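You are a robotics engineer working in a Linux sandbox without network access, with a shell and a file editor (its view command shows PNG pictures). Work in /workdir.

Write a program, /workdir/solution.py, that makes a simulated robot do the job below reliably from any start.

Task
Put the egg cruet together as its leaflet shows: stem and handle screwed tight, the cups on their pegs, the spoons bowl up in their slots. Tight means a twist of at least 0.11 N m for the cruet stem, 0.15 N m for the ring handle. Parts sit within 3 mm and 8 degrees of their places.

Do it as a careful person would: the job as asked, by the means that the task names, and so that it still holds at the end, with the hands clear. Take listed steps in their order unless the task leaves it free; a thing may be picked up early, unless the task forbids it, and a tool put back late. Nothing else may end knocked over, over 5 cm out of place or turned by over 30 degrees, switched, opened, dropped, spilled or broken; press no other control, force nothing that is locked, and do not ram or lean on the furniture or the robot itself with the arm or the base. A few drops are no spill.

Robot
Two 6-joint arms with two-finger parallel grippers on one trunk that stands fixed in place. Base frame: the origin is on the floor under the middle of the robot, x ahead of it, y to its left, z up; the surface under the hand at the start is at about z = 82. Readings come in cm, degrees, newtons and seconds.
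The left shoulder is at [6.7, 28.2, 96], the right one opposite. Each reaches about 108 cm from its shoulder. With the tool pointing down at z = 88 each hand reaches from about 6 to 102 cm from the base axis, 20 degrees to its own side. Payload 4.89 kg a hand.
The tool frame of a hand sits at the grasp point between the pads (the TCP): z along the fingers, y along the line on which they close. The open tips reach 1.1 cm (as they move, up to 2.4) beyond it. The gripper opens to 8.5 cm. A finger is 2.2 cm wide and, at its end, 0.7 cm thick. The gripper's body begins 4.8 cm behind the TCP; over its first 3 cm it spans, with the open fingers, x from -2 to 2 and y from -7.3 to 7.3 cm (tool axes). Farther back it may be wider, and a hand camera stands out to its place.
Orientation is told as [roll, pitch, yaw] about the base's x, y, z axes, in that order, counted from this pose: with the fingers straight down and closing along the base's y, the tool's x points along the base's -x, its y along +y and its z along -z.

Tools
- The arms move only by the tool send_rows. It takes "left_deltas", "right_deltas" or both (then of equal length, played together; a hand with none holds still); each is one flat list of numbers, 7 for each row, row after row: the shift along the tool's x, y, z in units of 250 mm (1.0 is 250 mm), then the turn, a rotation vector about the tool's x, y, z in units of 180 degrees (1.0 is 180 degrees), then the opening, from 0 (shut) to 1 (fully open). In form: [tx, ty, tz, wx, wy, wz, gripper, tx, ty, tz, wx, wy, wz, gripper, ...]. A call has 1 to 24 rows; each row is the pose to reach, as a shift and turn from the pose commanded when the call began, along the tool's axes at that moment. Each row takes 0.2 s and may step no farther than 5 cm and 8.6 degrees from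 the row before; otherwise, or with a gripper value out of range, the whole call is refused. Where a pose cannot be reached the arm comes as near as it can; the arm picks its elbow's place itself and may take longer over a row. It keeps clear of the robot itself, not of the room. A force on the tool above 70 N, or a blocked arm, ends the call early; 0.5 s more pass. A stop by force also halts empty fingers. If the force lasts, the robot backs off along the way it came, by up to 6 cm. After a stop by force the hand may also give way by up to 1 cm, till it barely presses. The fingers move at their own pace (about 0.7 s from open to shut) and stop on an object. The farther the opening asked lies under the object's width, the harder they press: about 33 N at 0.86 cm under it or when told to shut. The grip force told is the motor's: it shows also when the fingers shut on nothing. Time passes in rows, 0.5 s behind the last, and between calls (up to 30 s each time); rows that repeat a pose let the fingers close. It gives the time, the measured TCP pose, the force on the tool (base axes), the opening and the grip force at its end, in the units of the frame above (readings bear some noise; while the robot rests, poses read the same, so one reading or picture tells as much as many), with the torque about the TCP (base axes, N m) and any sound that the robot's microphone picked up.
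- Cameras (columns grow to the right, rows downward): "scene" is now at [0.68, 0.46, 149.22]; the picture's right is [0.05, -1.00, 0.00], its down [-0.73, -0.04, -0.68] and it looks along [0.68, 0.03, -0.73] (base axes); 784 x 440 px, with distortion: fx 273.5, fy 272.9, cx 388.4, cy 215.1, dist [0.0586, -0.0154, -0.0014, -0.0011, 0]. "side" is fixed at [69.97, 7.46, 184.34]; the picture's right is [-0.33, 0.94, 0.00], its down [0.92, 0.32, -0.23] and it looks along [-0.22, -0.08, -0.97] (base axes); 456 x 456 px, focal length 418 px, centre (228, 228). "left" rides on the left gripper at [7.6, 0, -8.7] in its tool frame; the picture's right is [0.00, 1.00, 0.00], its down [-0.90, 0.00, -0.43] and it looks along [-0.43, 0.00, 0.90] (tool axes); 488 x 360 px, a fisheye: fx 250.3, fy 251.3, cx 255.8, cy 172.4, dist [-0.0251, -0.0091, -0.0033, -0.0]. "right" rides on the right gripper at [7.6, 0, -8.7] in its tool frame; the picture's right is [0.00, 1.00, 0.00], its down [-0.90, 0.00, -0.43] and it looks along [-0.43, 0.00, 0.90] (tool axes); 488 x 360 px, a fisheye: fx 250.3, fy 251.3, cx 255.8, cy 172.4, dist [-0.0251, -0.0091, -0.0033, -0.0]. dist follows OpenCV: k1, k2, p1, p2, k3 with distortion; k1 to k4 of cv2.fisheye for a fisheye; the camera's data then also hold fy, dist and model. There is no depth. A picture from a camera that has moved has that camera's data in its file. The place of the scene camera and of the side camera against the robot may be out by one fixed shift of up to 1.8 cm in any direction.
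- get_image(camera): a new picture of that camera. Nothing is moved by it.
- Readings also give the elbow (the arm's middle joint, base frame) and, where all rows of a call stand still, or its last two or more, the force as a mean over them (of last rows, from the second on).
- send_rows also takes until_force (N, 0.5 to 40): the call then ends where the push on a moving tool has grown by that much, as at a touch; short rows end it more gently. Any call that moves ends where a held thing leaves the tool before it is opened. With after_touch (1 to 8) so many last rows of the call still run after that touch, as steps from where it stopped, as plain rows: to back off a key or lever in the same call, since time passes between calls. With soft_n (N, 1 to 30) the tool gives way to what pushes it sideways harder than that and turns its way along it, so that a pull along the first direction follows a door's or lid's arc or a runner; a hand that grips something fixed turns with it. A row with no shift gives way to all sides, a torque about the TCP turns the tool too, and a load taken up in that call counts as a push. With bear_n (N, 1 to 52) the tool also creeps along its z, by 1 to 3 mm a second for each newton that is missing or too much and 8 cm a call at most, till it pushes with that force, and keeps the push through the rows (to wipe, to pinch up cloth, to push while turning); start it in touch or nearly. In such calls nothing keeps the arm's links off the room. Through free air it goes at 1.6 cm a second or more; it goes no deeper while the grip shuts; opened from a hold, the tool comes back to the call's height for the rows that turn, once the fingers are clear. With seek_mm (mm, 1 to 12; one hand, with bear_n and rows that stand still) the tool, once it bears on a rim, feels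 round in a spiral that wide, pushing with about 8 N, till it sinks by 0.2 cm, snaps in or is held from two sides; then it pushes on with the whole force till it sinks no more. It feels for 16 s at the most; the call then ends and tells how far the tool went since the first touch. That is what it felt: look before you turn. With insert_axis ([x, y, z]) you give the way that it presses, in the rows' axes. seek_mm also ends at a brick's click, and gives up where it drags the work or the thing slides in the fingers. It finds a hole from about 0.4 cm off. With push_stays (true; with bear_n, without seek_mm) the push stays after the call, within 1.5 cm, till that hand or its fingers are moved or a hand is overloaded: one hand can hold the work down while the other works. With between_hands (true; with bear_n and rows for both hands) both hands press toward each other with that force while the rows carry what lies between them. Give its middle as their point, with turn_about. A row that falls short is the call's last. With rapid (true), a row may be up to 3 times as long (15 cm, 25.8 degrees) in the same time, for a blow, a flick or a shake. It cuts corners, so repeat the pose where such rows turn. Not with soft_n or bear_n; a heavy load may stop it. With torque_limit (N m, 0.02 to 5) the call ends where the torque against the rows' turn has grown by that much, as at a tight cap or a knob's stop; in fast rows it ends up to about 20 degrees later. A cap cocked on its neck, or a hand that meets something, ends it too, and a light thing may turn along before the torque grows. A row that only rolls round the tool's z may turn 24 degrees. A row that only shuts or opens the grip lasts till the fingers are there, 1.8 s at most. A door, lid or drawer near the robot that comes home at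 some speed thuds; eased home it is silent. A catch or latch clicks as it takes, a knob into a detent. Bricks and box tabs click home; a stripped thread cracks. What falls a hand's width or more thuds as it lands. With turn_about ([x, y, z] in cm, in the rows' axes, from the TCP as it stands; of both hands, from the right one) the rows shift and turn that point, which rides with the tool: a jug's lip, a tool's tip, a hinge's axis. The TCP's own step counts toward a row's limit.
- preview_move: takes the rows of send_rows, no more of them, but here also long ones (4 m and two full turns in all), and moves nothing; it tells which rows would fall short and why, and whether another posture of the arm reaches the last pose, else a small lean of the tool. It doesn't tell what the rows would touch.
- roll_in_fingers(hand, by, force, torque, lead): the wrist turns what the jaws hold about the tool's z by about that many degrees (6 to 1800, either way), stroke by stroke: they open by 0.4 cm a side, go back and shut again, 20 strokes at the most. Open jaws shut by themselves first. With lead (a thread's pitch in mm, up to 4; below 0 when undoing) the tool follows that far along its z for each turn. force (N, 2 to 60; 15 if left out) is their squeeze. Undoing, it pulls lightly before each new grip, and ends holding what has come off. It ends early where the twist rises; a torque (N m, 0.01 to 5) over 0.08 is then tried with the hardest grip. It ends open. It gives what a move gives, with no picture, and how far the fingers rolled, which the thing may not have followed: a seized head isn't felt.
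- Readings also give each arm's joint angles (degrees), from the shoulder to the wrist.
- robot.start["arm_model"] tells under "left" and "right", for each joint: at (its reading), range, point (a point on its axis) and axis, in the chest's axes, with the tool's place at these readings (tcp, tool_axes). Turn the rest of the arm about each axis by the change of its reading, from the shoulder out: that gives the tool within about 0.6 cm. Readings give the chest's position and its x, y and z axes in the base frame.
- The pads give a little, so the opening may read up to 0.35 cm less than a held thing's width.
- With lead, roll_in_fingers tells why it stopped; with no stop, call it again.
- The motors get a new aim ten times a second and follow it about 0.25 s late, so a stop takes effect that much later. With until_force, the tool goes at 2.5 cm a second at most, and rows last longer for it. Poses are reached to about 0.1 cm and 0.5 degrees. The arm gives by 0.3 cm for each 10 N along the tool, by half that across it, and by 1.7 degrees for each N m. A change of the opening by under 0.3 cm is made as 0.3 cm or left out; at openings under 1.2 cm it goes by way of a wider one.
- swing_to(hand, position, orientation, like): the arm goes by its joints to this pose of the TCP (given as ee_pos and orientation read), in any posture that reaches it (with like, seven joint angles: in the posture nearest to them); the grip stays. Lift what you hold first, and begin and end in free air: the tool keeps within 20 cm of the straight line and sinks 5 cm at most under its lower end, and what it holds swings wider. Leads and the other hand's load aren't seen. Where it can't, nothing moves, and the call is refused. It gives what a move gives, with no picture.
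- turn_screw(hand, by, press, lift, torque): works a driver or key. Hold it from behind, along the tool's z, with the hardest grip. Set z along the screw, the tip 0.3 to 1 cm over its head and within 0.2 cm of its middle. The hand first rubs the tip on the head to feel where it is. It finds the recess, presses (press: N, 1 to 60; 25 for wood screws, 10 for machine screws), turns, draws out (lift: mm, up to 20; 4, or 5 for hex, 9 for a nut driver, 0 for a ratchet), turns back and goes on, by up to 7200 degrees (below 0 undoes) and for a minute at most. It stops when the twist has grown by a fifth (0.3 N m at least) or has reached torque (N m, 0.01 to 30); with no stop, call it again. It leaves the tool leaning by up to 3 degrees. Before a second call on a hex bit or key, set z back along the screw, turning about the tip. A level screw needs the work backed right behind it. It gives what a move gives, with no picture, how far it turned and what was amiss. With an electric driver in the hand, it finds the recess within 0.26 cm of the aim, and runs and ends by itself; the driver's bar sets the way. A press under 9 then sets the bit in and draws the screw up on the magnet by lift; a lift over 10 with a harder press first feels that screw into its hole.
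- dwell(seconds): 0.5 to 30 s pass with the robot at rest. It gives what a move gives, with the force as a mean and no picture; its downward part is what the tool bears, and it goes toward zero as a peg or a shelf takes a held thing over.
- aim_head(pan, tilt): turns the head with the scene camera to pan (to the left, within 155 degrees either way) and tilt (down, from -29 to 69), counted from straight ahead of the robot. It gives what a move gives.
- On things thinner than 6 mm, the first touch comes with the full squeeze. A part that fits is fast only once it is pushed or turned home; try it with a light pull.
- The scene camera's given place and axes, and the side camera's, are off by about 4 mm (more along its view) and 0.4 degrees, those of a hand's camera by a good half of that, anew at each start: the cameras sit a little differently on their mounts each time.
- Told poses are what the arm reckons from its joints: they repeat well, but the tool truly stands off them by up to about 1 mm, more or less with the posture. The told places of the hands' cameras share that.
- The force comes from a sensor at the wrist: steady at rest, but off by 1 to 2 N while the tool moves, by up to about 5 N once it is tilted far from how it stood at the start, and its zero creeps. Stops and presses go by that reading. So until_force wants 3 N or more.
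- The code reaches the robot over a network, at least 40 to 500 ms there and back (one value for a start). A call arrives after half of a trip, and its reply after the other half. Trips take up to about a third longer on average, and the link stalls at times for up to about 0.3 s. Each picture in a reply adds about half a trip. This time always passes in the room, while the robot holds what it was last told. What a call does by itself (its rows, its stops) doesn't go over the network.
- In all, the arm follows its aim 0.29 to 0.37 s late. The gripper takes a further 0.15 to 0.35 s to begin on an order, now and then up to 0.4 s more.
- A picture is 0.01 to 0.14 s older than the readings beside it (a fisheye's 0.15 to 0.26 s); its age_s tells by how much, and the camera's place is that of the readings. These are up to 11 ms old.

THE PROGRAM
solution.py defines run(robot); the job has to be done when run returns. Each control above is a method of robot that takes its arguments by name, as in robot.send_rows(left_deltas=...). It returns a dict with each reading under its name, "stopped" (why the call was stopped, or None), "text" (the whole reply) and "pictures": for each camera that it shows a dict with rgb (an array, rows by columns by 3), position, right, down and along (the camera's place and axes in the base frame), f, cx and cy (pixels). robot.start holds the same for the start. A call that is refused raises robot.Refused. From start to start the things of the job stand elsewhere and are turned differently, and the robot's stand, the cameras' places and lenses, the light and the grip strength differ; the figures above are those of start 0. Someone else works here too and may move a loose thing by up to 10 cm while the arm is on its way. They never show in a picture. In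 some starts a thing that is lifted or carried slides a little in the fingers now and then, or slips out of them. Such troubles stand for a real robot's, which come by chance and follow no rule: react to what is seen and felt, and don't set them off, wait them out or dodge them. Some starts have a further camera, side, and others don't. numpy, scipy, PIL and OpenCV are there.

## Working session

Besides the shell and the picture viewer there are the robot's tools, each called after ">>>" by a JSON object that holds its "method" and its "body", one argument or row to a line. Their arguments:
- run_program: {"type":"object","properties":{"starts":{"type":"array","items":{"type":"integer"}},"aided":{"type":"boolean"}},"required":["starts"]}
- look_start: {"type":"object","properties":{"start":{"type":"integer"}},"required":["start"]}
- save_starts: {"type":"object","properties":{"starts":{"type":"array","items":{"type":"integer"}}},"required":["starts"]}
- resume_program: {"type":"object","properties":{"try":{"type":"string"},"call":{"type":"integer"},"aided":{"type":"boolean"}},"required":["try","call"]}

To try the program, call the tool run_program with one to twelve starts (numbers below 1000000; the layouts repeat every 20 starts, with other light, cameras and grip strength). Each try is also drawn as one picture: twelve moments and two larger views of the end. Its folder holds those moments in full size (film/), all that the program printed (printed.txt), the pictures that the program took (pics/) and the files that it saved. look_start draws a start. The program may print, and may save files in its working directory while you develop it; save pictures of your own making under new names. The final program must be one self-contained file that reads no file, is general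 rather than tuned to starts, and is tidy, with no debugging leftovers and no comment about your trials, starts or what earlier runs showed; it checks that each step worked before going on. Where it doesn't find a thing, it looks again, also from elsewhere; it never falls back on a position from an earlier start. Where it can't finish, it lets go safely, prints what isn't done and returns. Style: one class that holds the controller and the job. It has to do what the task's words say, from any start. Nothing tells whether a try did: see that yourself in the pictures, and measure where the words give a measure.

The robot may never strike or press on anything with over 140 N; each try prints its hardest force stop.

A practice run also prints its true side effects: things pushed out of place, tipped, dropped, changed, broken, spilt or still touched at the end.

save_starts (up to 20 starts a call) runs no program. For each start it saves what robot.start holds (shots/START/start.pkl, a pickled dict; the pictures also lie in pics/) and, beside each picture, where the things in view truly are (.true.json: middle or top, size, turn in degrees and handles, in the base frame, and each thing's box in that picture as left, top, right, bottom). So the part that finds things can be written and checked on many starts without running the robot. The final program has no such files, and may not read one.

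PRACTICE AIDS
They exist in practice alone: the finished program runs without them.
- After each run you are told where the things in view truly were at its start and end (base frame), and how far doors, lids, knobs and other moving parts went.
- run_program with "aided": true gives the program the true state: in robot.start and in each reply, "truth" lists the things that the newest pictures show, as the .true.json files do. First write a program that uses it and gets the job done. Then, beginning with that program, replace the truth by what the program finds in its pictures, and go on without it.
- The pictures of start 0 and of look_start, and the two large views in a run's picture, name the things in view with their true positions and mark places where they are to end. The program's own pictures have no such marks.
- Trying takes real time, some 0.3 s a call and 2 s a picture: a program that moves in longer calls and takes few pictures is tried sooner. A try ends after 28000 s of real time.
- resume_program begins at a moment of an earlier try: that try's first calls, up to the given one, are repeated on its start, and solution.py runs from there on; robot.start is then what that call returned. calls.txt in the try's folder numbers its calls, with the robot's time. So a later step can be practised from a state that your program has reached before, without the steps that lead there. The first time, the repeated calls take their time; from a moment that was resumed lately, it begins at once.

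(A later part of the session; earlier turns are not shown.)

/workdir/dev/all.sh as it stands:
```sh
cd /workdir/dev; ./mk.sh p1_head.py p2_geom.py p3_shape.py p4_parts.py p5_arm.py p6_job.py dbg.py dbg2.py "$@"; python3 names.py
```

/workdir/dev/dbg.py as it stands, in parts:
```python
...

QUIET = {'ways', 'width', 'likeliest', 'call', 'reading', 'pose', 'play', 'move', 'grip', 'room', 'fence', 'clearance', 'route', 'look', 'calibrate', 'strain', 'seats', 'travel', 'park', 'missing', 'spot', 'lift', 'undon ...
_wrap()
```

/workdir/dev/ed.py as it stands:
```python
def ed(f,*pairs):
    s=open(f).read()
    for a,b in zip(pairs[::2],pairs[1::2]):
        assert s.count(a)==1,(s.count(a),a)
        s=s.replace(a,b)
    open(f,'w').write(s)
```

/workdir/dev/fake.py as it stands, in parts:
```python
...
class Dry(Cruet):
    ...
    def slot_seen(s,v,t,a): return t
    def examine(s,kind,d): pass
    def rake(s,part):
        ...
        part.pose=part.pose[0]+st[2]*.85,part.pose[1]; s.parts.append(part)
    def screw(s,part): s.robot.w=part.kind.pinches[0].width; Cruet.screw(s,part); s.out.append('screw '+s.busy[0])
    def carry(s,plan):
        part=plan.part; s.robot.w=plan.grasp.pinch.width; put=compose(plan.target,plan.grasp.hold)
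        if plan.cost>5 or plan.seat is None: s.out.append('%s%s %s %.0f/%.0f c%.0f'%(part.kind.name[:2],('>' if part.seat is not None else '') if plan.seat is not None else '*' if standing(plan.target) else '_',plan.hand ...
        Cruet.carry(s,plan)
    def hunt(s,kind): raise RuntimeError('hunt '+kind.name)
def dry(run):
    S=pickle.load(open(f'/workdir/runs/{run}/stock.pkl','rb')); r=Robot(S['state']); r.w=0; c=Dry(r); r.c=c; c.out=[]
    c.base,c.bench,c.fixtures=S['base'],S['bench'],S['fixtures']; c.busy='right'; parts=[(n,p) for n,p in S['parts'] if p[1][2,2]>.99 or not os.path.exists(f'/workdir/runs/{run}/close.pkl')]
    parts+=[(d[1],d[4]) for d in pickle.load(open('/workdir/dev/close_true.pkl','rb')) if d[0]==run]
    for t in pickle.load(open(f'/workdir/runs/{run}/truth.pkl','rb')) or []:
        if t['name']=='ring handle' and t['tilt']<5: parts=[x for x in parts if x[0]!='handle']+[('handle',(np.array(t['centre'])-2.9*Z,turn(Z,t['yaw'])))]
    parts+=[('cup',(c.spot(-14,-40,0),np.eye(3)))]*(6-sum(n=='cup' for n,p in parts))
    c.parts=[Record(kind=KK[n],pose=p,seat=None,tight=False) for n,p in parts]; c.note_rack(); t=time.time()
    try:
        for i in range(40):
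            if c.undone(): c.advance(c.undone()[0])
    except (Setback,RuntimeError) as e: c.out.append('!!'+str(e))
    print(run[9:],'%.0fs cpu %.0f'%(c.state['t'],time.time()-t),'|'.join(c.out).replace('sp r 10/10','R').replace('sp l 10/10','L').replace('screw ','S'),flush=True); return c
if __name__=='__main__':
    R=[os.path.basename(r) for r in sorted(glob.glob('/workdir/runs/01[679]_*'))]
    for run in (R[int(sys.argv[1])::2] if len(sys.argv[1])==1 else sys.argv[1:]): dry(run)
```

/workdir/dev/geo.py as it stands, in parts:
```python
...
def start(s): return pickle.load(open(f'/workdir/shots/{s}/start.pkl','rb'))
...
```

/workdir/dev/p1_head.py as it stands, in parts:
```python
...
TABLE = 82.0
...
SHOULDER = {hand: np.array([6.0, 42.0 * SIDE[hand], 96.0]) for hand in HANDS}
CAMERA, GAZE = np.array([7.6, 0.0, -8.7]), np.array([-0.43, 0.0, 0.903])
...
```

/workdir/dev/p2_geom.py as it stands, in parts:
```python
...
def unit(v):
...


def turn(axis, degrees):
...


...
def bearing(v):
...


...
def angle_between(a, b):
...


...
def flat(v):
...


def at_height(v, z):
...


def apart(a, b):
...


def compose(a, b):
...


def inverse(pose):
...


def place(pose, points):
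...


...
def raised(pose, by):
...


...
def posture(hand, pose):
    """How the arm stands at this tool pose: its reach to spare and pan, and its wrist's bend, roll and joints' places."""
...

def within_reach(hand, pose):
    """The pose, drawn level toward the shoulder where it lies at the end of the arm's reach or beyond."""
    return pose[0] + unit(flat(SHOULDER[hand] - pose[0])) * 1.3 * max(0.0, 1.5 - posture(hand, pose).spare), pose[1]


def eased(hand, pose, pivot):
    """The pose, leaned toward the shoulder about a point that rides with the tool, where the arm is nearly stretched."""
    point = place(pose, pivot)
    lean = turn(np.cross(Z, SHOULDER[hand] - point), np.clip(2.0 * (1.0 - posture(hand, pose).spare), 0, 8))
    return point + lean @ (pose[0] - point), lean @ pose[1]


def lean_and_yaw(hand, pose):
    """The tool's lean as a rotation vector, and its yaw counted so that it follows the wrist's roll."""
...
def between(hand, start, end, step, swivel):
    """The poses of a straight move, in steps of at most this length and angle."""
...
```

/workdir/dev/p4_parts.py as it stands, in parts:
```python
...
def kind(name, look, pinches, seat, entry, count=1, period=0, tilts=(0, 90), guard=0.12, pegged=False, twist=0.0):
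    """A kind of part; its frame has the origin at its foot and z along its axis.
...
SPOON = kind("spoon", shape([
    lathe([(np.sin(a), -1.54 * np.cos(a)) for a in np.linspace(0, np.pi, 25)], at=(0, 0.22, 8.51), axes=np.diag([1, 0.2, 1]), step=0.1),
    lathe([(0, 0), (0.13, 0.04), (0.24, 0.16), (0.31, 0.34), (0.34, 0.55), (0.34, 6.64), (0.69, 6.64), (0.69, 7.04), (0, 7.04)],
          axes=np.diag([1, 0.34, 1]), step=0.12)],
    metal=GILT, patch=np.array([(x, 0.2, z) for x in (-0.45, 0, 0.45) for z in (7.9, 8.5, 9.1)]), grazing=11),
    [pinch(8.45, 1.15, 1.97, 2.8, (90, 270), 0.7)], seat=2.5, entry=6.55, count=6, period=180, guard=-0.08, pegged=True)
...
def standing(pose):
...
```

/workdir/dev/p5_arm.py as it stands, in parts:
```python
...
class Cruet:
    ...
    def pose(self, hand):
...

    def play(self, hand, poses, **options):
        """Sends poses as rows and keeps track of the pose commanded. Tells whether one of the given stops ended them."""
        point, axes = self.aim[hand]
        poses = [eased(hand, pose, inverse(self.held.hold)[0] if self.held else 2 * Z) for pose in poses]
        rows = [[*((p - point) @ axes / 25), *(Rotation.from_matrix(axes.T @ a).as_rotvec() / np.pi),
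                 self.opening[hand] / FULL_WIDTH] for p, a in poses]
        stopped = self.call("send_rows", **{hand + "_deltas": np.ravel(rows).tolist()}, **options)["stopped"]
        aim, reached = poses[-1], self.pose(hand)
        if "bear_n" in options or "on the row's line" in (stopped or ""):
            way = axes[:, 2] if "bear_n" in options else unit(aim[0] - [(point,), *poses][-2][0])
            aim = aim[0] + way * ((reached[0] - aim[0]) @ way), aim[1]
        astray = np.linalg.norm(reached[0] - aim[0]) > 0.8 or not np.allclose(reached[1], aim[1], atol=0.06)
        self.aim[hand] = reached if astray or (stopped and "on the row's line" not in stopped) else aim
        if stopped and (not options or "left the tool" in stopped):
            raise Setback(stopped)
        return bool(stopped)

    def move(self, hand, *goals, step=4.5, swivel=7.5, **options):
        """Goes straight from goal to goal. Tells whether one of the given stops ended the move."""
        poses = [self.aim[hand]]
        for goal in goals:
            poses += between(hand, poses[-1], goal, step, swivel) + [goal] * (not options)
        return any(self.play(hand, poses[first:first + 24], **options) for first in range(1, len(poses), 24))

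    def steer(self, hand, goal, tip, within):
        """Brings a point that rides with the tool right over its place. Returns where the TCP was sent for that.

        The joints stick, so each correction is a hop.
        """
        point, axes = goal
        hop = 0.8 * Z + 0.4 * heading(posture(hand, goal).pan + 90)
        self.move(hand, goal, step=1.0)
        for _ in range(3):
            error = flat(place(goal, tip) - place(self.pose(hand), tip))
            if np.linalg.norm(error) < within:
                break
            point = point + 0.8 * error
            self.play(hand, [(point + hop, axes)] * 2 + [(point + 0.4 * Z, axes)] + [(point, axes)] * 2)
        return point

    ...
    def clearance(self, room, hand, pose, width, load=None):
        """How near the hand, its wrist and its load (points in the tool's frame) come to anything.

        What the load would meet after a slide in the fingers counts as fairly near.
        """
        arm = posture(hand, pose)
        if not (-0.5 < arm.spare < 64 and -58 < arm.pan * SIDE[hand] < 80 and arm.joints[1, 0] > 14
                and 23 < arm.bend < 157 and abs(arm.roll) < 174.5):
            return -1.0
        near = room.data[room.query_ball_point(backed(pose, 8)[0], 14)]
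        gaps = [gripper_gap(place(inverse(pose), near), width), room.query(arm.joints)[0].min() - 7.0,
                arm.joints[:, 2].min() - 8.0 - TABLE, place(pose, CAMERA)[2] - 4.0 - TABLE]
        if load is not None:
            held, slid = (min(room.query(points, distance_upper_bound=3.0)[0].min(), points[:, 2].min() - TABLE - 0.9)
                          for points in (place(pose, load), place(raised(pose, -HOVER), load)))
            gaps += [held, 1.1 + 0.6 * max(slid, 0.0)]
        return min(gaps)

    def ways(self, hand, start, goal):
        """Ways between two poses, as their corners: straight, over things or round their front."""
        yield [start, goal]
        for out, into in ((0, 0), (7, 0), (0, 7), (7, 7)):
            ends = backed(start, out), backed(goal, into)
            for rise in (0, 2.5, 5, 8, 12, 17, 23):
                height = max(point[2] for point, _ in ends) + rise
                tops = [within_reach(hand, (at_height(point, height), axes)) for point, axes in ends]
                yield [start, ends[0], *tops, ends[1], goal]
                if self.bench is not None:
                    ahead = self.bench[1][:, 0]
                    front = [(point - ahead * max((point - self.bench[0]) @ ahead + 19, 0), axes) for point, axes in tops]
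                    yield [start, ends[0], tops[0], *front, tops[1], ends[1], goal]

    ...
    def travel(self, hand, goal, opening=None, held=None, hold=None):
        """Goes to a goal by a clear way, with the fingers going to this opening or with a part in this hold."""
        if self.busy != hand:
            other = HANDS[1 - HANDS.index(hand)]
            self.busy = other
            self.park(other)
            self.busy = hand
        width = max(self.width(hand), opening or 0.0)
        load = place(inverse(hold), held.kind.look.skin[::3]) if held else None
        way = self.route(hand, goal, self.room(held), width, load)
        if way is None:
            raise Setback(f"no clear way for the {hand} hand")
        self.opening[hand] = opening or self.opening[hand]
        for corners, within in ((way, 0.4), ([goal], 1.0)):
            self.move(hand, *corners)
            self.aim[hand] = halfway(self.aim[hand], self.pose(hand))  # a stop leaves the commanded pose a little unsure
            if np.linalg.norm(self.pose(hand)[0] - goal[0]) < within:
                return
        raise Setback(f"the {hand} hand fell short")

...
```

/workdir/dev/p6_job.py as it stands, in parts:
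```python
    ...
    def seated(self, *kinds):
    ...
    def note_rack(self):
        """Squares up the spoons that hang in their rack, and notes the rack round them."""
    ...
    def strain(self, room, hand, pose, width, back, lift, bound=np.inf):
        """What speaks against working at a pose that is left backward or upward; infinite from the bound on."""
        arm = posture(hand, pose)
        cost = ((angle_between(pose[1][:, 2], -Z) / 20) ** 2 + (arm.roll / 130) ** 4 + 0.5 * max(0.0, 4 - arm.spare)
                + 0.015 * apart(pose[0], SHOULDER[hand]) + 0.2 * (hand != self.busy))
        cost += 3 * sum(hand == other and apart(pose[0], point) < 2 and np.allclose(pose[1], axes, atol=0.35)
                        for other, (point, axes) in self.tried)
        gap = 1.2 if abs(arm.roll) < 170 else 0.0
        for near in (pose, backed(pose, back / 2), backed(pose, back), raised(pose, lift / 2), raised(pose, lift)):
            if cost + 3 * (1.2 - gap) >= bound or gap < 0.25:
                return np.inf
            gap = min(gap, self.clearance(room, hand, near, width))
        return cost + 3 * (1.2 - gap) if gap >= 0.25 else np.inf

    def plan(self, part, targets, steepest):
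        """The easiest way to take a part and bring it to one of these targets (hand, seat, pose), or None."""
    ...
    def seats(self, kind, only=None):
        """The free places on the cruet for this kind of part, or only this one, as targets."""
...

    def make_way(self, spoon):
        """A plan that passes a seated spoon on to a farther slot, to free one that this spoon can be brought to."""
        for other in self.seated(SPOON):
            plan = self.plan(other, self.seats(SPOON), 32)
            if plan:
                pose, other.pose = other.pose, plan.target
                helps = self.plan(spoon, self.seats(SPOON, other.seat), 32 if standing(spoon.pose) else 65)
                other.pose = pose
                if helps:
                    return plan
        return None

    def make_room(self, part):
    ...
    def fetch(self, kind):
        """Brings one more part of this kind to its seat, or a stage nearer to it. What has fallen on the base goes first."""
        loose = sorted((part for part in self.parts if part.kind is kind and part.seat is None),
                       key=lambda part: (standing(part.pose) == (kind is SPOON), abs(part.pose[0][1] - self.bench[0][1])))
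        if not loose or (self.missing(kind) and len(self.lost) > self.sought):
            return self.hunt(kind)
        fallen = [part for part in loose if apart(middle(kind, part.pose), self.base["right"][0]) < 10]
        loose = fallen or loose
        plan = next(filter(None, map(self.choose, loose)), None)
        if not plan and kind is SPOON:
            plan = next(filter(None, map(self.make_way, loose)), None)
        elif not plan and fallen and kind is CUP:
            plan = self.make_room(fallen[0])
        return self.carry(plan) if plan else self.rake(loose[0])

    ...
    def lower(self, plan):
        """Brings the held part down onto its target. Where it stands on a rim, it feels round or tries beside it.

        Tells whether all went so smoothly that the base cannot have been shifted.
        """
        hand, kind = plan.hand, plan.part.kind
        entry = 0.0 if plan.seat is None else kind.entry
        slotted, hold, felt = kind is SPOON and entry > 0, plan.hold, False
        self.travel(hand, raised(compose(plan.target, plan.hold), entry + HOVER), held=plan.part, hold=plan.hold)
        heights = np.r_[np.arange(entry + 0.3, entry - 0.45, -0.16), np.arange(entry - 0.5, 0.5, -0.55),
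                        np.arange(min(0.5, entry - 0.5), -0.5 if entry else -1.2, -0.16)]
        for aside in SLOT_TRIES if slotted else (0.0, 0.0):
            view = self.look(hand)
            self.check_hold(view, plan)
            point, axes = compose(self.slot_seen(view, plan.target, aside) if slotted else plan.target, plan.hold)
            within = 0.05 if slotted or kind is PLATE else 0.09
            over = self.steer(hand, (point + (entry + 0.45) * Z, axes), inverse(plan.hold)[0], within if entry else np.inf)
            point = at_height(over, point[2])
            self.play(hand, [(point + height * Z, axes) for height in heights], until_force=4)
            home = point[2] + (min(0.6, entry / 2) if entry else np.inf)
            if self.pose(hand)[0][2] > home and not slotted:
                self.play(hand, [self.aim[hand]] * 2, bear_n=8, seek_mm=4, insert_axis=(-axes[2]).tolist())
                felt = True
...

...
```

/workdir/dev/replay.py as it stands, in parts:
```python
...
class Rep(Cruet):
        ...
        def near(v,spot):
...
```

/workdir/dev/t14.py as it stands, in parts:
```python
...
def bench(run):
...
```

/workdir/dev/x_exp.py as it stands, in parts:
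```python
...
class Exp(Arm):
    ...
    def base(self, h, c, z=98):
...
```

```bash
cd /workdir/dev; python3 - <<'E'
from ed import ed
ed('fake.py','''Cruet.screw(s,part); s.out.append('screw '+s.busy[0])''','''Cruet.screw(s,part); s.out.append('screw '+s.busy[0]); part.pose=part.pose[0],turn(Z,s.hy)''',
'def dry(run):','def dry(run,to=None,spin=0,hy=None):',
'''c.note_rack(); t=time.time()
''','''c.hy=np.random.uniform(0,180) if hy is None else hy
    if to is not None:
        ch=compose((at_height(to,TABLE),turn(Z,spin)),inverse((c.bench[0],np.eye(3)))); c.bench=compose(ch,c.bench); c.base={h:compose(ch,b) for h,b in c.base.items()}; c.fixtures={k:place(ch,f) for k,f in c.fixtures.items()}
        for p in c.parts: p.pose=compose(ch,p.pose)
    c.out.append('(%.0f,%.0f)y%.0f h%.0f'%(*c.bench[0][:2],bearing(c.bench[1][:,0]),c.hy)); c.note_rack(); t=time.time()
''',
"def examine(s,kind,d): pass","def examine(s,kind,d,e): pass",
'''if plan.cost>5 or plan.seat is None: s.out.append('%s%s %s %.0f/%.0f c%.0f'%(part.kind.name[:2],('>' if part.seat is not None else '') if plan.seat is not None else '*' if standing(plan.target) else '_',plan.hand[0],plan.grasp.slant,angle_between(put[1][:,2],-Z),plan.cost))''',
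'''if part.kind is SPOON: s.out.append('%s%s%.0f'%('>'*(part.seat is not None),plan.hand[0],plan.grasp.slant))
        elif plan.cost>8 or plan.seat is None: s.out.append('%s%s%s c%.0f'%(part.kind.name[:2],' ' if plan.seat is not None else '*' if standing(plan.target) else '_',plan.hand[0],plan.cost))''')
E
cat > t56.py <<'E'
from fake import *
k=int(sys.argv[1]); np.random.seed(k)
J=[('021_start115',None,0),('021_start114',None,0),('021_start107',None,0)]*2+[('021_start%d'%np.random.choice([107,110,112,113,114,115,116,117,118,119]),(x,y),np.random.uniform(-3,3)) for x,y in ((82,-7),(82,-15),(80,-25),(78,2),(81,0),(74,-28),(56,0),(55,-28),(66,8),(83,-10),(75,-18),(60,-32))]
for j in J[k::2]: dry(*j)
E
cat go2.sh; bash go2.sh t56.py .
```

```text
export OMP_NUM_THREADS=1 OPENBLAS_NUM_THREADS=1
(python3 $1 0 > /tmp/a.txt & python3 $1 1 > /tmp/b.txt; wait); cat /tmp/a.txt /tmp/b.txt | sort | grep -E "$2"
107 470s cpu 21 (78,2)y0 h161|Sl|cu*r c11|co l c11|RAKE handle l [-4.3 -1.2  0. ] yaw 0|ha*l c15|Sl|l0|l5|l0|l0|l0|l0
107 490s cpu 21 (77,-8)y1 h83|Sr|cu*r c11|co l c12|RAKE handle l [-4.3 -1.2  0. ] yaw 1|ha*l c15|Sr|r5|l0|r15|r20|l15|l30
107 523s cpu 21 (77,-8)y1 h125|Sr|cu*r c11|co l c12|RAKE handle l [-4.3 -1.2  0. ] yaw 1|ha*l c15|Sr|r5|l0|r15|r20|l30|>r0|l30
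112 416s cpu 13 (55,-28)y6 h7|Sr|ha*r c16|Sr|r0|r0|r5|r0|r0|r0
113 500s cpu 20 (80,-25)y-0 h115|Sr|cu*r c11|RAKE handle r [-3.9 -2.3  0. ] yaw 25|ha*l c16|Sr|r0|r0|r5|r5|r10|>r0|r15
114 527s cpu 20 (78,-7)y-5 h140|Sr|co l c12|ha_l c4|ha*l c14|Sr|l0|l5|r30|>r0|l5|>r0|l5|>r0|!!no clear way for the right hand
114 576s cpu 21 (78,-7)y-5 h174|Sr|co l c12|ha_l c4|ha*l c14|Sr|l0|l5|r30|>r0|l5|>r0|l5|>r0|l0
115 437s cpu 15 (75,-18)y4 h75|Sr|cu*r c11|Sr|r0|r0|r5|r5|r10|>r0|r15
115 545s cpu 17 (80,-7)y2 h144|Sr|cu*r c11|Sr|l0|l5|r25|>r0|l5|>r0|l5|>r5|l0
115 545s cpu 17 (80,-7)y2 h56|Sr|cu*r c11|Sr|l0|l5|r25|>r0|l5|>r0|l5|>r5|l0
115 547s cpu 16 (82,-7)y4 h21|Sr|cu*r c11|Sr|l5|l5|r25|>r0|l5|>r5|l5|>r5|l5
116 450s cpu 16 (60,-32)y-2 h158|Sr|ha_r c9|ha*r c13|Sr|r0|r0|r5|r0|r0|r0
116 456s cpu 17 (74,-28)y-1 h15|Sr|ha_r c10|ha*l c15|Sr|r0|r0|r5|r0|r0|r0
117 415s cpu 16 (56,0)y6 h170|Sl|Sl|l0|l0|l0|l0|r5|l0
117 514s cpu 15 (83,-10)y6 h31|Sr|Sr|r10|l10|r15|>r0|l10|>r5|l10|>r5|l5
118 475s cpu 27 (66,8)y-5 h94|Sl|cu*r c10|RAKE handle l [-3.9 -2.3  0. ] yaw 20|ha*l c18|Sl|l0|l5|l0|l0|l0|l0
118 496s cpu 25 (81,0)y0 h26|Sl|cu*r c11|RAKE handle l [-3.2 -3.2  0. ] yaw 0|ha_l c5|ha*r c15|Sr|l0|l5|l0|l0|l10|!!no way to take the spoon
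118 546s cpu 22 (82,-15)y-5 h158|Sr|cu*r c11|RAKE handle l [-3.9 -2.3  0. ] yaw -5|ha*l c17|Sr|r10|l15|r25|r30|>r0|l15|>r0|l15
```

```bash
cd /workdir/dev; sed -i "s/^for r in sys.argv\[1:\]: dry.*/if __name__=='__main__': dry(*eval(sys.argv[1]))/" t23.py; python3 t23.py "'021_start114',None,0,140"
```

```text
NOWAY right called from ['carry', 'carry', 'lower', 'travel']
start [ 73.8  -6.8 104.7] z [  0.   0. -10.] spare 8.7 roll -23 pan 17 yaw -5 clr 1.26 bench [-4.5  0.  22.7]
goal [ 82.7  -7.5 104.7] z [  0.   0. -10.] spare 1.6 roll 160 pan 15 yaw 175 clr 1.27 bench [ 4.4  0.1 22.7]
0 [array([1.3]), array([1.2, 0.9, 0.3, 0.2, 0.1, 0. , 0.1, 0.2, 0.6, 1. , 1.2, 1.3]), array([1.3])]
5 [array([2.1, 2.3]), array([ 1.6,  1. ,  0.3,  0.2,  0.1,  0.2,  0.5,  0.7,  0.8,  1.2,  1.7, -1. ]), array([2.2, 1.3])]
12 [array([2.2, 2.4, 2.8, 9. ]), array([ 9.,  9.,  9.,  9.,  9., -1., -1., -1., -1., -1., -1., -1.]), array([-1. , -1. ,  2.2,  1.3])]
114 527s cpu 21 (78,-7)y-5 h140|Sr|co l c12|ha_l c4|ha*l c14|Sr|l0|l5|r30|>r0|l5|>r0|l5|>r0|!!no clear way for the right hand
```

```bash
cd /workdir/dev; python3 - <<'E'
from ed import ed
ed('p2_geom.py','''def eased(hand, pose, pivot):
    """The pose, leaned toward the shoulder about a point that rides with the tool, where the arm is nearly stretched."""
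    point = place(pose, pivot)
    lean = turn(np.cross(Z, SHOULDER[hand] - point), np.clip(2.0 * (1.0 - posture(hand, pose).spare), 0, 8))
    return point + lean @ (pose[0] - point), lean @ pose[1]


''','')
ed('p5_arm.py','''    def play(self, hand, poses, **options):''','''    def eased(self, hand, pose):
        """The pose, leaned toward the shoulder about the finger tips or their load's foot where the arm is nearly stretched."""
        point = place(pose, inverse(self.held.hold)[0] if self.held else 2 * Z)
        lean = turn(np.cross(Z, SHOULDER[hand] - point), np.clip(2.0 * (1.0 - posture(hand, pose).spare), 0, 8))
        return point + lean @ (pose[0] - point), lean @ pose[1]

    def play(self, hand, poses, **options):''',
'poses = [eased(hand, pose, inverse(self.held.hold)[0] if self.held else 2 * Z) for pose in poses]','poses = [self.eased(hand, pose) for pose in poses]',
'if not (-0.5 < arm.spare < 64','if not (-2.5 < arm.spare < 64',
'place(pose, CAMERA)[2] - 4.0 - TABLE]','place(pose, CAMERA)[2] - 4.0 - TABLE, 2.0 + 0.5 * arm.spare]',
'What the load would meet after a slide in the fingers counts as fairly near.','The end of the arm\'s reach, and what the load would meet after a slide in the fingers, count as fairly near.',
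'''straight, over things or round their front."""''','''straight, over things, round their sides or round their front."""''',
'''                if self.bench is not None:
                    ahead''','''                steps, across = between(hand, *tops, 1.5, 8.0), unit(np.cross(Z, goal[0] - start[0]))
                point, axes = steps[(len(steps) - 1) // 2]
                for side in (-7, 7):
                    yield [start, ends[0], tops[0], (point + side * across, axes), tops[1], ends[1], goal]
                if self.bench is not None:
                    ahead''',
'if np.linalg.norm(self.pose(hand)[0] - goal[0]) < within:','if np.linalg.norm(self.pose(hand)[0] - self.eased(hand, goal)[0]) < within:')
ed('p6_job.py','gap = 1.2 if abs(arm.roll) < 170 else 0.0','gap = 1.2 if abs(arm.roll) < 170 and arm.spare > -0.5 else 0.0')
ed('dbg.py',"QUIET = {'ways',","QUIET = {'ways', 'eased',")
E
sed -i 's/np.random.seed(k)/np.random.seed(k+10)/' t56.py; (python3 t23.py "'021_start114',None,0,140" & python3 t23.py "'021_start118',(81,0),2,26"; wait); bash go2.sh t56.py .
```

```text
114 538s cpu 25 (78,-7)y-5 h140|Sr|co l c12|ha_l c4|ha*l c14|Sr|l0|l5|l0|l0|>r0|l5|>r0|l0
118 506s cpu 31 (81,0)y-0 h26|Sl|cu*r c11|RAKE handle l [-3.2 -3.2  0. ] yaw -0|ha_l c5|ha*r c15|Sr|l0|l5|l0|l0|l10|l5
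107 514s cpu 29 (77,-8)y1 h33|Sr|cu*r c11|co l c12|RAKE handle l [-4.3 -1.2  0. ] yaw 1|ha*l c15|Sr|r5|l0|l5|l0|l10|>r0|l0
107 514s cpu 29 (77,-8)y1 h34|Sr|cu*r c11|co l c12|RAKE handle l [-4.3 -1.2  0. ] yaw 1|ha*l c15|Sr|r5|l0|l5|l0|l10|>r0|l0
110 432s cpu 20 (66,8)y0 h138|Sl|cu*r c11|co l c8|Sl|l0|l5|l0|l0|l0|l0
110 481s cpu 21 (82,-15)y-3 h37|Sr|cu*r c11|co r c9|Sr|r5|r10|l10|r20|>r0|r25|>r0|l10
112 413s cpu 17 (60,-32)y3 h141|Sr|ha*r c16|Sr|r0|r0|r5|r0|r0|r0
113 471s cpu 29 (56,0)y1 h10|Sl|cu*r c10|RAKE handle l [-3.9 -2.3  0. ] yaw 1|ha*l c15|Sl|l0|l0|l0|l0|l0|l0
114 450s cpu 21 (74,-28)y-4 h28|Sr|co r c11|ha_r c4|ha*r c14|Sr|r0|r0|r5|r0|r5|r5
114 502s cpu 25 (78,-7)y-5 h166|Sr|co l c12|ha_l c4|ha*l c14|Sr|l0|l5|l0|l0|l10|>r0|l0
114 538s cpu 25 (78,-7)y-5 h149|Sr|co l c12|ha_l c4|ha*l c14|Sr|l0|l5|l0|l0|>r0|l5|>r0|l0
115 403s cpu 20 (80,-7)y2 h74|Sr|cu*r c11|Sr|l0|l5|l10|l10|l10|!!no clear way for the left hand
115 422s cpu 18 (75,-18)y3 h2|Sr|cu*r c11|Sr|r0|r0|r5|r5|r10|r10
115 426s cpu 18 (55,-28)y3 h139|Sr|cu*r c11|Sr|r0|r0|r5|r0|r0|r0
115 510s cpu 22 (80,-7)y2 h105|Sr|cu*r c11|Sr|l0|l5|l10|l10|>r0|l5|>r5|l0
118 473s cpu 30 (78,2)y-5 h156|Sl|cu*r c10|RAKE handle l [-3.9 -2.3  0. ] yaw -5|ha*l c18|Sl|l0|l5|l0|l0|l0|l0
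118 556s cpu 28 (83,-10)y0 h87|Sr|cu*r c11|RAKE handle l [-3.2 -3.2  0. ] yaw 0|ha*l c17|Sr|l10|l10|r20|r30|>r0|l10|>r5|l10
119 461s cpu 26 (80,-25)y7 h51|Sr|RAKE handle r [-4.5  0.   0. ] yaw 32|ha_l c4|ha*r c14|Sr|r0|r0|r5|r5|r5|r5
119 478s cpu 29 (81,0)y4 h12|Sl|RAKE handle l [-4.5  0.   0. ] yaw 4|ha_l c4|ha*r c15|Sr|l0|l5|l0|l0|l10|l5
119 559s cpu 31 (82,-7)y5 h19|Sr|RAKE handle l [-4.5  0.   0. ] yaw -20|ha_l c4|ha*r c15|Sr|l5|l5|r20|l15|>r0|l5|>r5|l15
```

```bash
cd /workdir/dev; python3 t23.py "'021_start115',None,0,74"
```

```text
NOWAY left called from ['carry', 'carry', 'lower', 'travel']
start [ 81.4  26.  102.4] z [-1.7 -0.1 -9.8] spare 4.6 roll 4 pan -2 yaw 3 clr 1.22 bench [ 2.5 33.  20.4]
goal [ 82.6 -10.7 104.7] z [ 0.9 -1.5 -9.8] spare -2.4 roll 148 pan -25 yaw 122 clr 0.80 bench [ 2.1 -3.7 22.7]
0 [array([2.5]), array([2.6, 2.6, 2.6, 2.6, 2.6, 2.6, 2.6, 2.7, 2.4, 1.9, 0.2, 0.9, 0.8]), array([0.8])]
5 [array([2.6, 3.2, 2.6]), array([ 2.6,  2.6,  2.5,  2.4,  2.2,  2.1,  1.8,  1.6,  1.3,  1. , -1. , -1. , -1. ]), array([-1. ,  0.8])]
12 [array([2.9, 3. , 2.3, 1.6, 0.8]), array([ 0.8,  0.8, -1. , -1. , -1. , -1. , -1. , -1. , -1. , -1. , -1. , -1. , -1. ]), array([-1. , -1. , -1. ,  0.8])]
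115 403s cpu 21 (80,-7)y2 h74|Sr|cu*r c11|Sr|l0|l5|l10|l10|l10|!!no clear way for the left hand
```

```bash
cd /workdir/dev; python3 - <<'E'
from ed import ed
ed('p5_arm.py','''straight, over things, round their sides or round their front."""''','''straight, over things, round the cruet or round the front of it all."""''',
'''                steps, across = between(hand, *tops, 1.5, 8.0), unit(np.cross(Z, goal[0] - start[0]))
                point, axes = steps[(len(steps) - 1) // 2]
                for side in (-7, 7):
                    yield [start, ends[0], tops[0], (point + side * across, axes), tops[1], ends[1], goal]
                if self.bench is not None:
''','''                if self.bench is not None:
                    cruet, across = at_height(self.base["right"][0], height), unit(np.cross(Z, goal[0] - start[0]))
                    passing = min(between(hand, *tops, 1.5, 8.0), key=lambda pose: apart(pose[0], cruet))[1]
                    for side in (-7, 7):
                        yield [start, ends[0], tops[0], (cruet + side * across, passing), tops[1], ends[1], goal]
''')
ed('p6_job.py','+ 0.5 * max(0.0, 4 - arm.spare)','+ max(0.0, 4 - arm.spare)',
'''    def make_way(self, spoon):
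        """A plan that passes a seated spoon on to a farther slot, to free one that this spoon can be brought to."""
        for other in self.seated(SPOON):
            plan = self.plan(other, self.seats(SPOON), 32)
            if plan:
                pose, other.pose = other.pose, plan.target
                helps = self.plan(spoon, self.seats(SPOON, other.seat), 32 if standing(spoon.pose) else 65)
                other.pose = pose
                if helps:
                    return plan
        return None
''','''    def make_way(self, spoon, bound):
        """A plan that passes a seated spoon on to a farther slot, to free one for this spoon, or None.

        Both moves have to cost less than the bound.
        """
        best = None
        for other in self.seated(SPOON):
            plan = self.plan(other, self.seats(SPOON), 32)
            if plan:
                pose, other.pose = other.pose, plan.target
                follow = self.plan(spoon, self.seats(SPOON, other.seat), 32 if standing(spoon.pose) else 65)
                other.pose = pose
                if follow and max(plan.cost, follow.cost) < bound:
                    best, bound = plan, max(plan.cost, follow.cost)
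        return best
''',
'''        if not plan and kind is SPOON:
            plan = next(filter(None, map(self.make_way, loose)), None)
''','''        if kind is SPOON and not plan:
            plan = self.make_way(loose[0], np.inf)
        elif kind is SPOON and plan.seat is not None and plan.cost > 13:
            plan = self.make_way(plan.part, plan.cost - 3) or plan
''')
E
(python3 t23.py "'021_start114',None,0,140" & python3 t23.py "'021_start115',None,0,74"; wait); sed -i 's/np.random.seed(k+10)/np.random.seed(k+20)/' t56.py; bash go2.sh t56.py . | sed 's/|S.*|S./ /'
```

```text
115 513s cpu 22 (80,-7)y2 h74|Sr|cu*r c11|Sr|l0|l5|l10|>r0|l5|l15|>r5|l5
114 531s cpu 25 (78,-7)y-5 h140|Sr|co l c12|ha_l c4|ha*l c14|Sr|l0|l5|l0|l0|>r5|l5|>r0|l0
107 515s cpu 27 (77,-8)y1 h139 |r5|l0|l5|l0|l10|>r0|l0
107 545s cpu 28 (77,-8)y1 h167 |r5|l0|l5|l0|>r0|l0|>r0|l0
112 432s cpu 17 (78,2)y3 h53 |l0|l5|l0|l0|l5|l5
113 623s cpu 29 (82,-7)y1 h114 |l5|l5|>r5|l5|>r0|l5|>r5|l5|>r5|l5
114 499s cpu 24 (78,-7)y-5 h89 |l0|l5|l0|l0|l10|>r5|l0
114 501s cpu 24 (78,-7)y-5 h103 |l0|l5|l0|l0|l10|>r5|l0
114 558s cpu 24 (82,-15)y-4 h172 |r10|l15|r25|>r0|l15|>r0|l15|>r0|l15
115 421s cpu 18 (81,0)y3 h83 |l0|l5|l0|l0|l10|l5|!!no clear way for the left hand
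115 510s cpu 22 (80,-7)y2 h32 |l0|l5|l10|l15|>r0|l5|>r5|l0
115 544s cpu 22 (80,-7)y2 h158 |l0|l5|l10|>r0|l5|>r0|l5|>r5|l0
116 448s cpu 20 (60,-32)y-5 h135 |r0|r0|r5|r0|r0|r0
116 449s cpu 20 (55,-28)y-4 h48 |r0|r0|r5|r0|l5|r0
116 452s cpu 25 (56,0)y-2 h90 |l0|l0|l0|l0|l0|l0
116 484s cpu 21 (80,-25)y-2 h151 |r0|r0|r5|r10|r15|>r0|r20
117 403s cpu 18 (66,8)y5 h122 |l0|l5|l0|l0|l0|l0
118 616s cpu 27 (83,-10)y-4 h15 |l10|l10|>r0|l10|>r0|l10|>r5|l10|>r5|l10
119 467s cpu 25 (75,-18)y5 h117 |r0|r0|r5|r5|r10|r10
119 470s cpu 25 (74,-28)y4 h42 |r0|r0|r5|r0|r0|r0
```

```bash
cd /workdir/dev; python3 - <<'E'
from ed import ed
ed('p5_arm.py','if not (-2.5 < arm.spare < 64','if not (-3.3 < arm.spare < 64')
ed('p6_job.py','and arm.spare > -0.5 else 0.0','and posture(hand, raised(pose, max(lift, 4))).spare > -2.2 else 0.0')
E
(python3 t23.py "'021_start115',(81,0),1,83" & python3 t23.py "'021_start118',(81,0),2,26"; wait); bash all.sh
```

```text
NOWAY left called from ['carry', 'carry', 'lower', 'travel']
start [ 81.2  37.1 102.4] z [ -0.9  -0.1 -10. ] spare 8.4 roll -3 pan 6 yaw 4 clr 1.25 bench [ 2.3 37.  20.4]
goal [ 83.4  -3.7 104.7] z [  0.5  -0.7 -10. ] spare -1.7 roll 145 pan -21 yaw 123 clr 1.15 bench [ 2.2 -3.8 22.7]
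0 [array([2.6]), array([2.6, 2.6, 2.6, 2.6, 2.6, 2.6, 2.6, 2.6, 3.7, 3.3, 1.9, 0.3, 0.8, 1.1]), array([1.1])]
5 [array([2.6, 5.1, 4.5]), array([ 4.4,  4.3,  4.2,  4. ,  3.8,  3.6,  3.3,  2.9,  2.6,  2.2,  1.7,  1.2,  0.7, -1. ]), array([0.7, 1.1])]
12 [array([2.9, 4.9, 4.2, 3.4, 2.6]), array([ 2.6,  2.5,  2.4,  2.2,  2. ,  1.8,  1.5,  1.2,  0.8,  0.4, -1. , -1. , -1. , -1. ]), array([-1. , -1. ,  0.5,  1.1])]
115 421s cpu 19 (81,0)y3 h83|Sl|cu*r c11|Sl|l0|l5|l0|l0|l10|l5|!!no clear way for the left hand
118 506s cpu 31 (81,0)y-0 h26|Sl|cu*r c11|RAKE handle l [-3.2 -3.2  0. ] yaw -0|ha_l c5|ha*r c15|Sr|l0|l5|l0|l0|l10|l5
```

```bash
cd /workdir/dev; python3 - <<'E'
from ed import ed
ed('p5_arm.py','tops = [within_reach(hand, (at_height(point, height), axes)) for point, axes in ends]','tops = [(at_height(point, height), axes) for point, axes in ends]')
ed('p2_geom.py','''def within_reach(hand, pose):
    """The pose, drawn level toward the shoulder where it lies at the end of the arm's reach or beyond."""
    return pose[0] + unit(flat(SHOULDER[hand] - pose[0])) * 1.3 * max(0.0, 1.5 - posture(hand, pose).spare), pose[1]


''','')
E
(python3 t23.py "'021_start115',(81,0),1,83" & python3 t23.py "'021_start118',(81,0),2,26"; wait); sed -i 's/np.random.seed(k+20)/np.random.seed(k+30)/' t56.py; bash go2.sh t56.py . | sed 's/|S.*|S./ /'
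```

```text
115 434s cpu 18 (81,0)y3 h83|Sl|cu*r c11|Sl|l0|l5|l0|l0|l10|l5
118 506s cpu 29 (81,0)y-0 h26|Sl|cu*r c11|RAKE handle l [-3.2 -3.2  0. ] yaw -0|ha_l c5|ha*r c15|Sr|l0|l5|l0|l0|l10|l5
107 465s cpu 28 (66,8)y4 h135 |l0|l5|l0|l0|l0|l0
107 509s cpu 28 (77,-8)y1 h32 |r5|l0|l5|l0|l15|>r0|l0
112 409s cpu 16 (80,-25)y8 h168 |r0|r0|r5|r0|r5|r5
113 468s cpu 29 (56,0)y-3 h179 |l0|l0|l0|l0|l0|l0
114 462s cpu 22 (78,-7)y-5 h58 |l0|l5|l0|l0|l10|l10
114 465s cpu 23 (78,-7)y-5 h49 |l0|l5|l0|l0|l10|l10
115 541s cpu 22 (80,-7)y2 h4 |l0|l5|r25|>r0|l5|>r5|l5|>r5|l0
115 542s cpu 22 (80,-7)y2 h61 |l0|l5|r25|>r0|l5|>r5|l5|>r5|l0
115 544s cpu 21 (82,-7)y5 h95 |l5|l5|r25|>r0|l5|>r5|l5|>r5|l5
117 400s cpu 16 (75,-18)y4 h70 |r0|r0|r5|r0|r5|r10
119 482s cpu 28 (81,0)y5 h173 |l0|l5|l0|l0|l10|l5Traceback (most recent call last):
  File "/workdir/dev/t56.py", line 4, in <module>
    for j in J[k::2]: dry(*j)
                      ~~~^^^^
  File "/workdir/dev/fake.py", line 54, in dry
    if c.undone(): c.advance(c.undone()[0])
                   ~~~~~~~~~^^^^^^^^^^^^^^^
  File "/tmp/all5304.py", line 1525, in advance
    self.fetch(kind)
    ~~~~~~~~~~^^^^^^
  File "/tmp/all5304.py", line 1303, in fetch
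    return self.carry(plan) if plan else self.rake(loose[0])
           ~~~~~~~~~~^^^^^^
  File "/workdir/dev/fake.py", line 38, in carry
    Cruet.carry(s,plan)
    ~~~~~~~~~~~^^^^^^^^
  File "/tmp/all5304.py", line 1363, in carry
    self.take(plan)
    ~~~~~~~~~^^^^^^
  File "/tmp/all5304.py", line 1393, in take
    self.approach(hand, part, plan.grasp)
    ~~~~~~~~~~~~~^^^^^^^^^^^^^^^^^^^^^^^^
  File "/tmp/all5304.py", line 1380, in approach
    views = self.observe(hand, place(part.pose, Z * grasp.pinch.height), CLOSE, [aside])
  File "/tmp/all5304.py", line 991, in observe
    self.travel(hand, pose, opening)
    ~~~~~~~~~~~^^^^^^^^^^^^^^^^^^^^^
  File "/tmp/all5304.py", line 945, in travel
    self.park(other)
    ~~~~~~~~~^^^^^^^
  File "/tmp/all5304.py", line 961, in park
    self.travel(hand, (SHOULDER[hand] + [36, 18 * SIDE[hand], 16], pointing(0)))
    ~~~~~~~~~~~^^^^^^^^^^^^^^^^^^^^^^^^^^^^^^^^^^^^^^^^^^^^^^^^^^^^^^^^^^^^^^^^^
  File "/tmp/all5304.py", line 954, in travel
    self.move(hand, *corners)
    ~~~~~~~~~^^^^^^^^^^^^^^^^
  File "/tmp/all5304.py", line 843, in move
    return any(self.play(hand, poses[first:first + 24], **options) for first in range(1, len(poses), 24))
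  File "/tmp/all5304.py", line 843, in <genexpr>
    return any(self.play(hand, poses[first:first + 24], **options) for first in range(1, len(poses), 24))
               ~~~~~~~~~^^^^^^^^^^^^^^^^^^^^^^^^^^^^^^^^^^^^^^^^^^
  File "/tmp/all5304.py", line 827, in play
    stopped = self.call("send_rows", **{hand + "_deltas": np.ravel(rows).tolist()}, **options)["stopped"]
              ~~~~~~~~~^^^^^^^^^^^^^^^^^^^^^^^^^^^^^^^^^^^^^^^^^^^^^^^^^^^^^^^^^^^^^^^^^^^^^^^
  File "/tmp/all5304.py", line 799, in call
    reply = getattr(self.robot, control)(**arguments)
  File "/workdir/dev/fake.py", line 15, in send_rows
    assert np.linalg.norm(q[0]-last[0])<=5 and np.linalg.norm(w)<=(24 if np.hypot(*w[:2])<.5 else 8.6),(w,q[0]-last[0]); last=q
           ^^^^^^^^^^^^^^^^^^^^^^^^^^^^^^^^^^^^^^^^^^^^^^^^^^^^^^^^^^^^^^^^^^^^^^^^^^^^^^^^^^^^^^^^^^^
AssertionError: (array([-2.8, -6.2,  6.3]), array([-4.1, -0.4, -0.8]))
```

```bash
cd /workdir/dev; sed -i "s#runs/01\[679\]_#runs/01[69]_#" fake.py; bash go2.sh fake.py . | sed 's/RAKE \(..\)[^|]*/RAKE\1/g; s/cpu [0-9]* ([^|]*//'
```

```text
100 427s |Sl|ha*l c14|Sl|l0|l0|l0|l0|l0|l0
101 482s |Sr|cu*r c10|cu*r c10|ha*l c15|Sr|r0|r0|r5|r0|l5|r0
102 422s |Sr|cu*r c11|Sr|r0|r0|r5|r0|l5|l0
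103 195s |Sr|cu*r c10|RAKEcu|!!no way to take the cup
104 486s |Sl|co r c11|RAKEha|RAKEha|ha_l c2|ha*l c14|Sl|l0|l0|l0|l0|l0|l0
105 463s |Sl|RAKEha|ha*r c19|Sr|r0|r0|l5|l0|r5|l0
106 456s |Sl|cu*r c11|ha*l c16|Sl|l0|l0|l0|l0|l0|l0
108 457s |Sr|cu*r c11|ha*l c12|Sl|l0|l0|l0|l0|r0|l0
109 428s |Sl|cu*r c11|Sr|r0|r0|r5|r5|l0|l0
111 140s |Sl|cu*l c17|!!no clear way for the left hand
61 482s |Sr|cu*r c10|cu*r c10|ha*l c15|Sr|r0|r0|r5|r0|l5|r0
65 473s |Sl|co r c8|RAKEha|RAKEha|ha*r c16|Sr|r0|r0|l0|l5|r5|l0
66 455s |Sl|cu*r c11|ha*l c15|Sl|l0|l0|l0|l5|l0|l0
67 494s |Sr|cu*r c11|RAKEco|RAKEha|ha*l c15|Sr|r5|l0|l5|l0|l15|l10
68 457s |Sr|cu*r c11|ha*l c12|Sl|l0|l0|l0|l0|r0|l0
71 487s |Sl|cu_r c4|cu*r c10|cu*r c11|co r c10|Sr|r0|r0|l0|l0|r5|l0
73 471s |Sl|cu*r c11|RAKEha|ha*l c14|Sl|l0|l0|l0|l0|l0|l0
75 509s |Sr|cu*r c11|Sr|l0|l5|r25|>r0|l5|l15|>r0|l0
78 469s |Sr|cu*r c10|RAKEha|ha*l c16|Sr|r0|r0|r0|r0|l5|l0
83 513s |Sr|cu*r c10|cu_r c4|cu*r c10|RAKEha|ha*l c14|Sr|r0|r0|r5|r0|r0|r0
```

```bash
cd /workdir/dev; python3 - <<'E'
from ed import ed
ed('p5_arm.py','''        poses = [self.eased(hand, pose) for pose in poses]
''','',
'''        for goal in goals:
            poses +=''','''        for goal in (self.eased(hand, goal) for goal in goals):
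            poses +=''',
'''            self.play(hand, [(point + hop, axes)] * 2 + [(point + 0.4 * Z, axes)] + [(point, axes)] * 2)
''','''            self.play(hand, [self.eased(hand, (point + off, axes)) for off in (hop, hop, 0.4 * Z, 0, 0)])
''')
ed('p6_job.py','self.play(hand, [(point + height * Z, axes) for height in heights], until_force=4)','self.play(hand, [self.eased(hand, (point + height * Z, axes)) for height in heights], until_force=4)')
E
(python3 t23.py "'019_start111'," & python3 t23.py "'019_start103',"; wait); grep -h "found.*cup" ../runs/019_start1{03,11}/log.txt | cut -c1-120 | head -14
```

```text
NOWAY left called from ['carry', 'take', 'approach', 'travel']
start [ 42.  60. 112.] z [  0.   0. -10.] spare 32.7 roll -46 pan 46 yaw 0 clr 9.00 bench [-16.   68.1  30. ]
goal [ 72.3 -24.3  91.7] z [ 2.3  0.  -9.7] spare 0.6 roll -141 pan -39 yaw -180 clr 2.30 bench [ 10.2 -17.5   9.7]
0 [array([9.]), array([ 9. ,  9. ,  9. ,  9. ,  9. ,  9. ,  9. ,  9. ,  9. ,  9. ,  9. ,  9. ,  9. ,  9. ,  9. ,  9. ,  9. ,  9. ,  9. ,  9. ,  8.8,  7.8,  6.8,  5.8,  4.7,  3.6,  2.5,  1.3, -1. , -1. ]), array([-1. , -1. ,  0.7,  1.1,  1.6,  2. ,  2.3])]
5 [array([9., 9.]), array([ 9. ,  9. ,  9. ,  9. ,  9. ,  9. ,  9. ,  9. ,  9. ,  9. ,  9. ,  9. ,  9. ,  9. ,  9. ,  9. ,  9. ,  9. ,  9. ,  8.3,  7.4,  6.4,  5.4,  4.4,  3.4,  2.3,  1.2, -1. , -1. , -1. ]), array([-1. , -1. , -1. , -1. ,  0.7,  1.2,  1.6,  2. ,  2.3])]
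12 [array([9., 9., 9., 9.]), array([ 9. ,  9. ,  9. ,  9. ,  9. ,  9. ,  9. ,  9. ,  9. ,  9. ,  9. ,  9. ,  9. ,  9. ,  9. ,  9. ,  8.3,  7.6,  6.8,  6. ,  5.1,  4.2,  3.3,  2.3,  1.4,  0.4, -1. , -1. , -1. , -1. ]), array([-1. , -1. , -1. , -1. , -1. , -1. ,  0.6,  1.1,  1.6,  2. ,  2.3])]
111 140s cpu 9 (61,-7)y3 h35|Sl|cu*l c17|!!no clear way for the left hand
103 195s cpu 30 (63,-27)y-6 h36|Sr|cu*r c10|RAKE cup r [-1.2 -4.3  0. ] yaw -6|!!no way to take the cup
   . found 0.84 off 0.17 cup@<[ 56.   -64.84  81.91] z[0. 0. 1.] x[1. 0. 0.]>
   . found 0.82 off 0.16 cup@<[ 57.95 -56.87  83.14] z[0. 0. 1.] x[1. 0. 0.]>
   . found 0.78 off 0.20 cup@<[ 58.17 -50.16  83.14] z[0. 0. 1.] x[1. 0. 0.]>
   . found 0.73 off 0.28 cup@<[ 64.3  -50.75  82.79] z[0. 0. 1.] x[1. 0. 0.]>
    . found 0.78 off 0.13 cup@<[ 55.7  -44.63  83.43] z[-0.98  0.15  0.14] x[-0.16 -0.99  0.  ]>
    . found 0.47 off 2.37 cup@<[ 74.06 -43.36  84.53] z[-0.71 -0.7   0.07] x[ 0.7  -0.71 -0.  ]>
    . found 0.50 off 0.96 cup@<[ 66.94 -43.71  83.57] z[ 0.96 -0.17  0.21] x[0.17 0.99 0.  ]>
   . found 0.75 off 0.13 cup@<[ 67.28 -31.42  83.1 ] z[0. 0. 1.] x[1. 0. 0.]>
   . found 0.73 off 0.23 cup@<[ 68.33 -37.47  82.81] z[0. 0. 1.] x[1. 0. 0.]>
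   . found 0.72 off 0.20 cup@<[ 60.74 -45.82  81.81] z[0. 0. 1.] x[1. 0. 0.]>
   . found 0.70 off 0.17 cup@<[ 68.36 -45.39  81.84] z[0. 0. 1.] x[1. 0. 0.]>
    . found 0.73 off 0.11 cup@<[ 58.11 -24.78  83.52] z[-0.99  0.08  0.11] x[-0.08 -1.   -0.  ]>
    . found 0.71 off 0.15 cup@<[ 70.78 -24.33  82.9 ] z[0.73 0.   0.68] x[-0.01  1.   -0.  ]>
```

```bash
cd /workdir/dev; python3 - <<'E'
from ed import ed
ed('p5_arm.py','''            for rise in (0, 2.5, 5, 8, 12, 17, 23):
                height = max(point[2] for point, _ in ends) + rise
                tops = [(at_height(point, height), axes) for point, axes in ends]
''','''            low, high = sorted(point[2] for point, _ in ends)
            for height in (*np.arange(low + 4, high - 2, 6), *(high + np.array([0, 2.5, 5, 8, 12, 17, 23]))):
                tops = [(at_height(point, max(point[2], height)), axes) for point, axes in ends]
''')
E
sed -i "s#runs/01\[69\]_\*'))\]#runs/01[69]_*')+glob.glob('/workdir/runs/021_*')) if '019_start103' not in r]#" fake.py; bash go2.sh fake.py . | sed 's/RAKE \(..\)[^|]*/RAKE\1/g; s/cpu [0-9]* ([^|]*//'
```

```text
100 425s |Sl|ha*l c14|Sl|l0|l0|l0|l0|l0|l0
101 481s |Sr|cu*r c10|cu*r c10|ha*l c15|Sr|r0|r0|r5|r0|l5|r0
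102 421s |Sr|cu*r c11|Sr|r0|r0|r5|r0|l5|l5
104 486s |Sl|co r c11|RAKEha|RAKEha|ha_l c2|ha*l c14|Sl|l0|l0|l0|l0|l0|l0
105 462s |Sl|RAKEha|ha*r c19|Sr|r0|r0|l5|l0|r5|l0
106 454s |Sl|cu*r c11|ha*l c16|Sl|l0|l0|l0|l0|l0|l0
107 507s |Sr|cu*r c11|co l c12|RAKEha|ha*l c15|Sr|r5|l0|l5|l0|l15|>r0|l0
108 454s |Sr|cu*r c11|ha*l c12|Sl|l0|l0|l0|l0|r0|l0
109 429s |Sl|cu*r c11|Sr|r0|r0|r5|r5|l0|l0
110 435s |Sr|cu*r c10|co r c8|Sr|r0|r0|r5|r0|l5|r0
111 468s |Sl|cu*l c17|cu*r c11|co r c10|Sr|r0|r0|r5|r0|l5|l0
112 419s |Sl|ha*l c17|Sl|l0|l0|l0|l0|l0|l0
113 473s |Sl|cu*r c11|RAKEha|ha*l c15|Sl|l0|l0|l0|l0|l0|l0
114 529s |Sr|co l c12|ha_l c4|ha*l c14|Sr|l0|l5|l0|l0|>r5|l5|>r0|l0
115 541s |Sr|cu*r c11|Sr|l0|l5|r25|>r0|l5|>r5|l5|>r5|l0
116 455s |Sr|ha_r c9|ha*r c14|Sr|r0|r0|r5|r0|l5|r0
117 409s |Sl|Sl|l0|l0|l0|l0|l0|l0
118 471s |Sr|cu*r c10|RAKEha|ha*l c16|Sr|r0|r0|r5|r0|l5|l0
119 464s |Sl|RAKEha|ha_l c3|ha*l c14|Sl|l0|l0|l0|l0|l0|l0
120 424s |Sl|ha*l c14|Sl|l0|l0|l0|l0|l0|l0
121 482s |Sr|cu*r c10|cu*r c10|ha*l c15|Sr|r0|r0|r5|r0|l5|r0
61 481s |Sr|cu*r c10|cu*r c10|ha*l c15|Sr|r0|r0|r5|r0|l5|r0
65 475s |Sl|co r c8|RAKEha|RAKEha|ha*r c16|Sr|r0|r0|l0|l5|r5|l0
66 454s |Sl|cu*r c11|ha*l c15|Sl|l0|l0|l0|l5|l0|l0
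67 530s |Sr|cu*r c11|RAKEco|RAKEha|ha*l c15|Sr|r5|l0|l5|l0|l15|>r0|l0
68 456s |Sr|cu*r c11|ha*l c12|Sl|l0|l0|l0|l0|r0|l0
71 483s |Sl|cu_r c4|cu*r c10|cu*r c11|co r c10|Sr|r0|r0|l0|l0|r5|l0
73 471s |Sl|cu*r c11|RAKEha|ha*l c14|Sl|l0|l0|l0|l0|l0|l0
75 516s |Sr|cu*r c11|Sr|l0|l5|r25|l15|>r5|l5|>r0|l0
78 468s |Sr|cu*r c10|RAKEha|ha*l c16|Sr|r0|r0|r0|r0|l5|l0
83 514s |Sr|cu*r c10|cu_r c4|cu*r c10|RAKEha|ha*l c14|Sr|r0|r0|r5|r0|r0|r0
```

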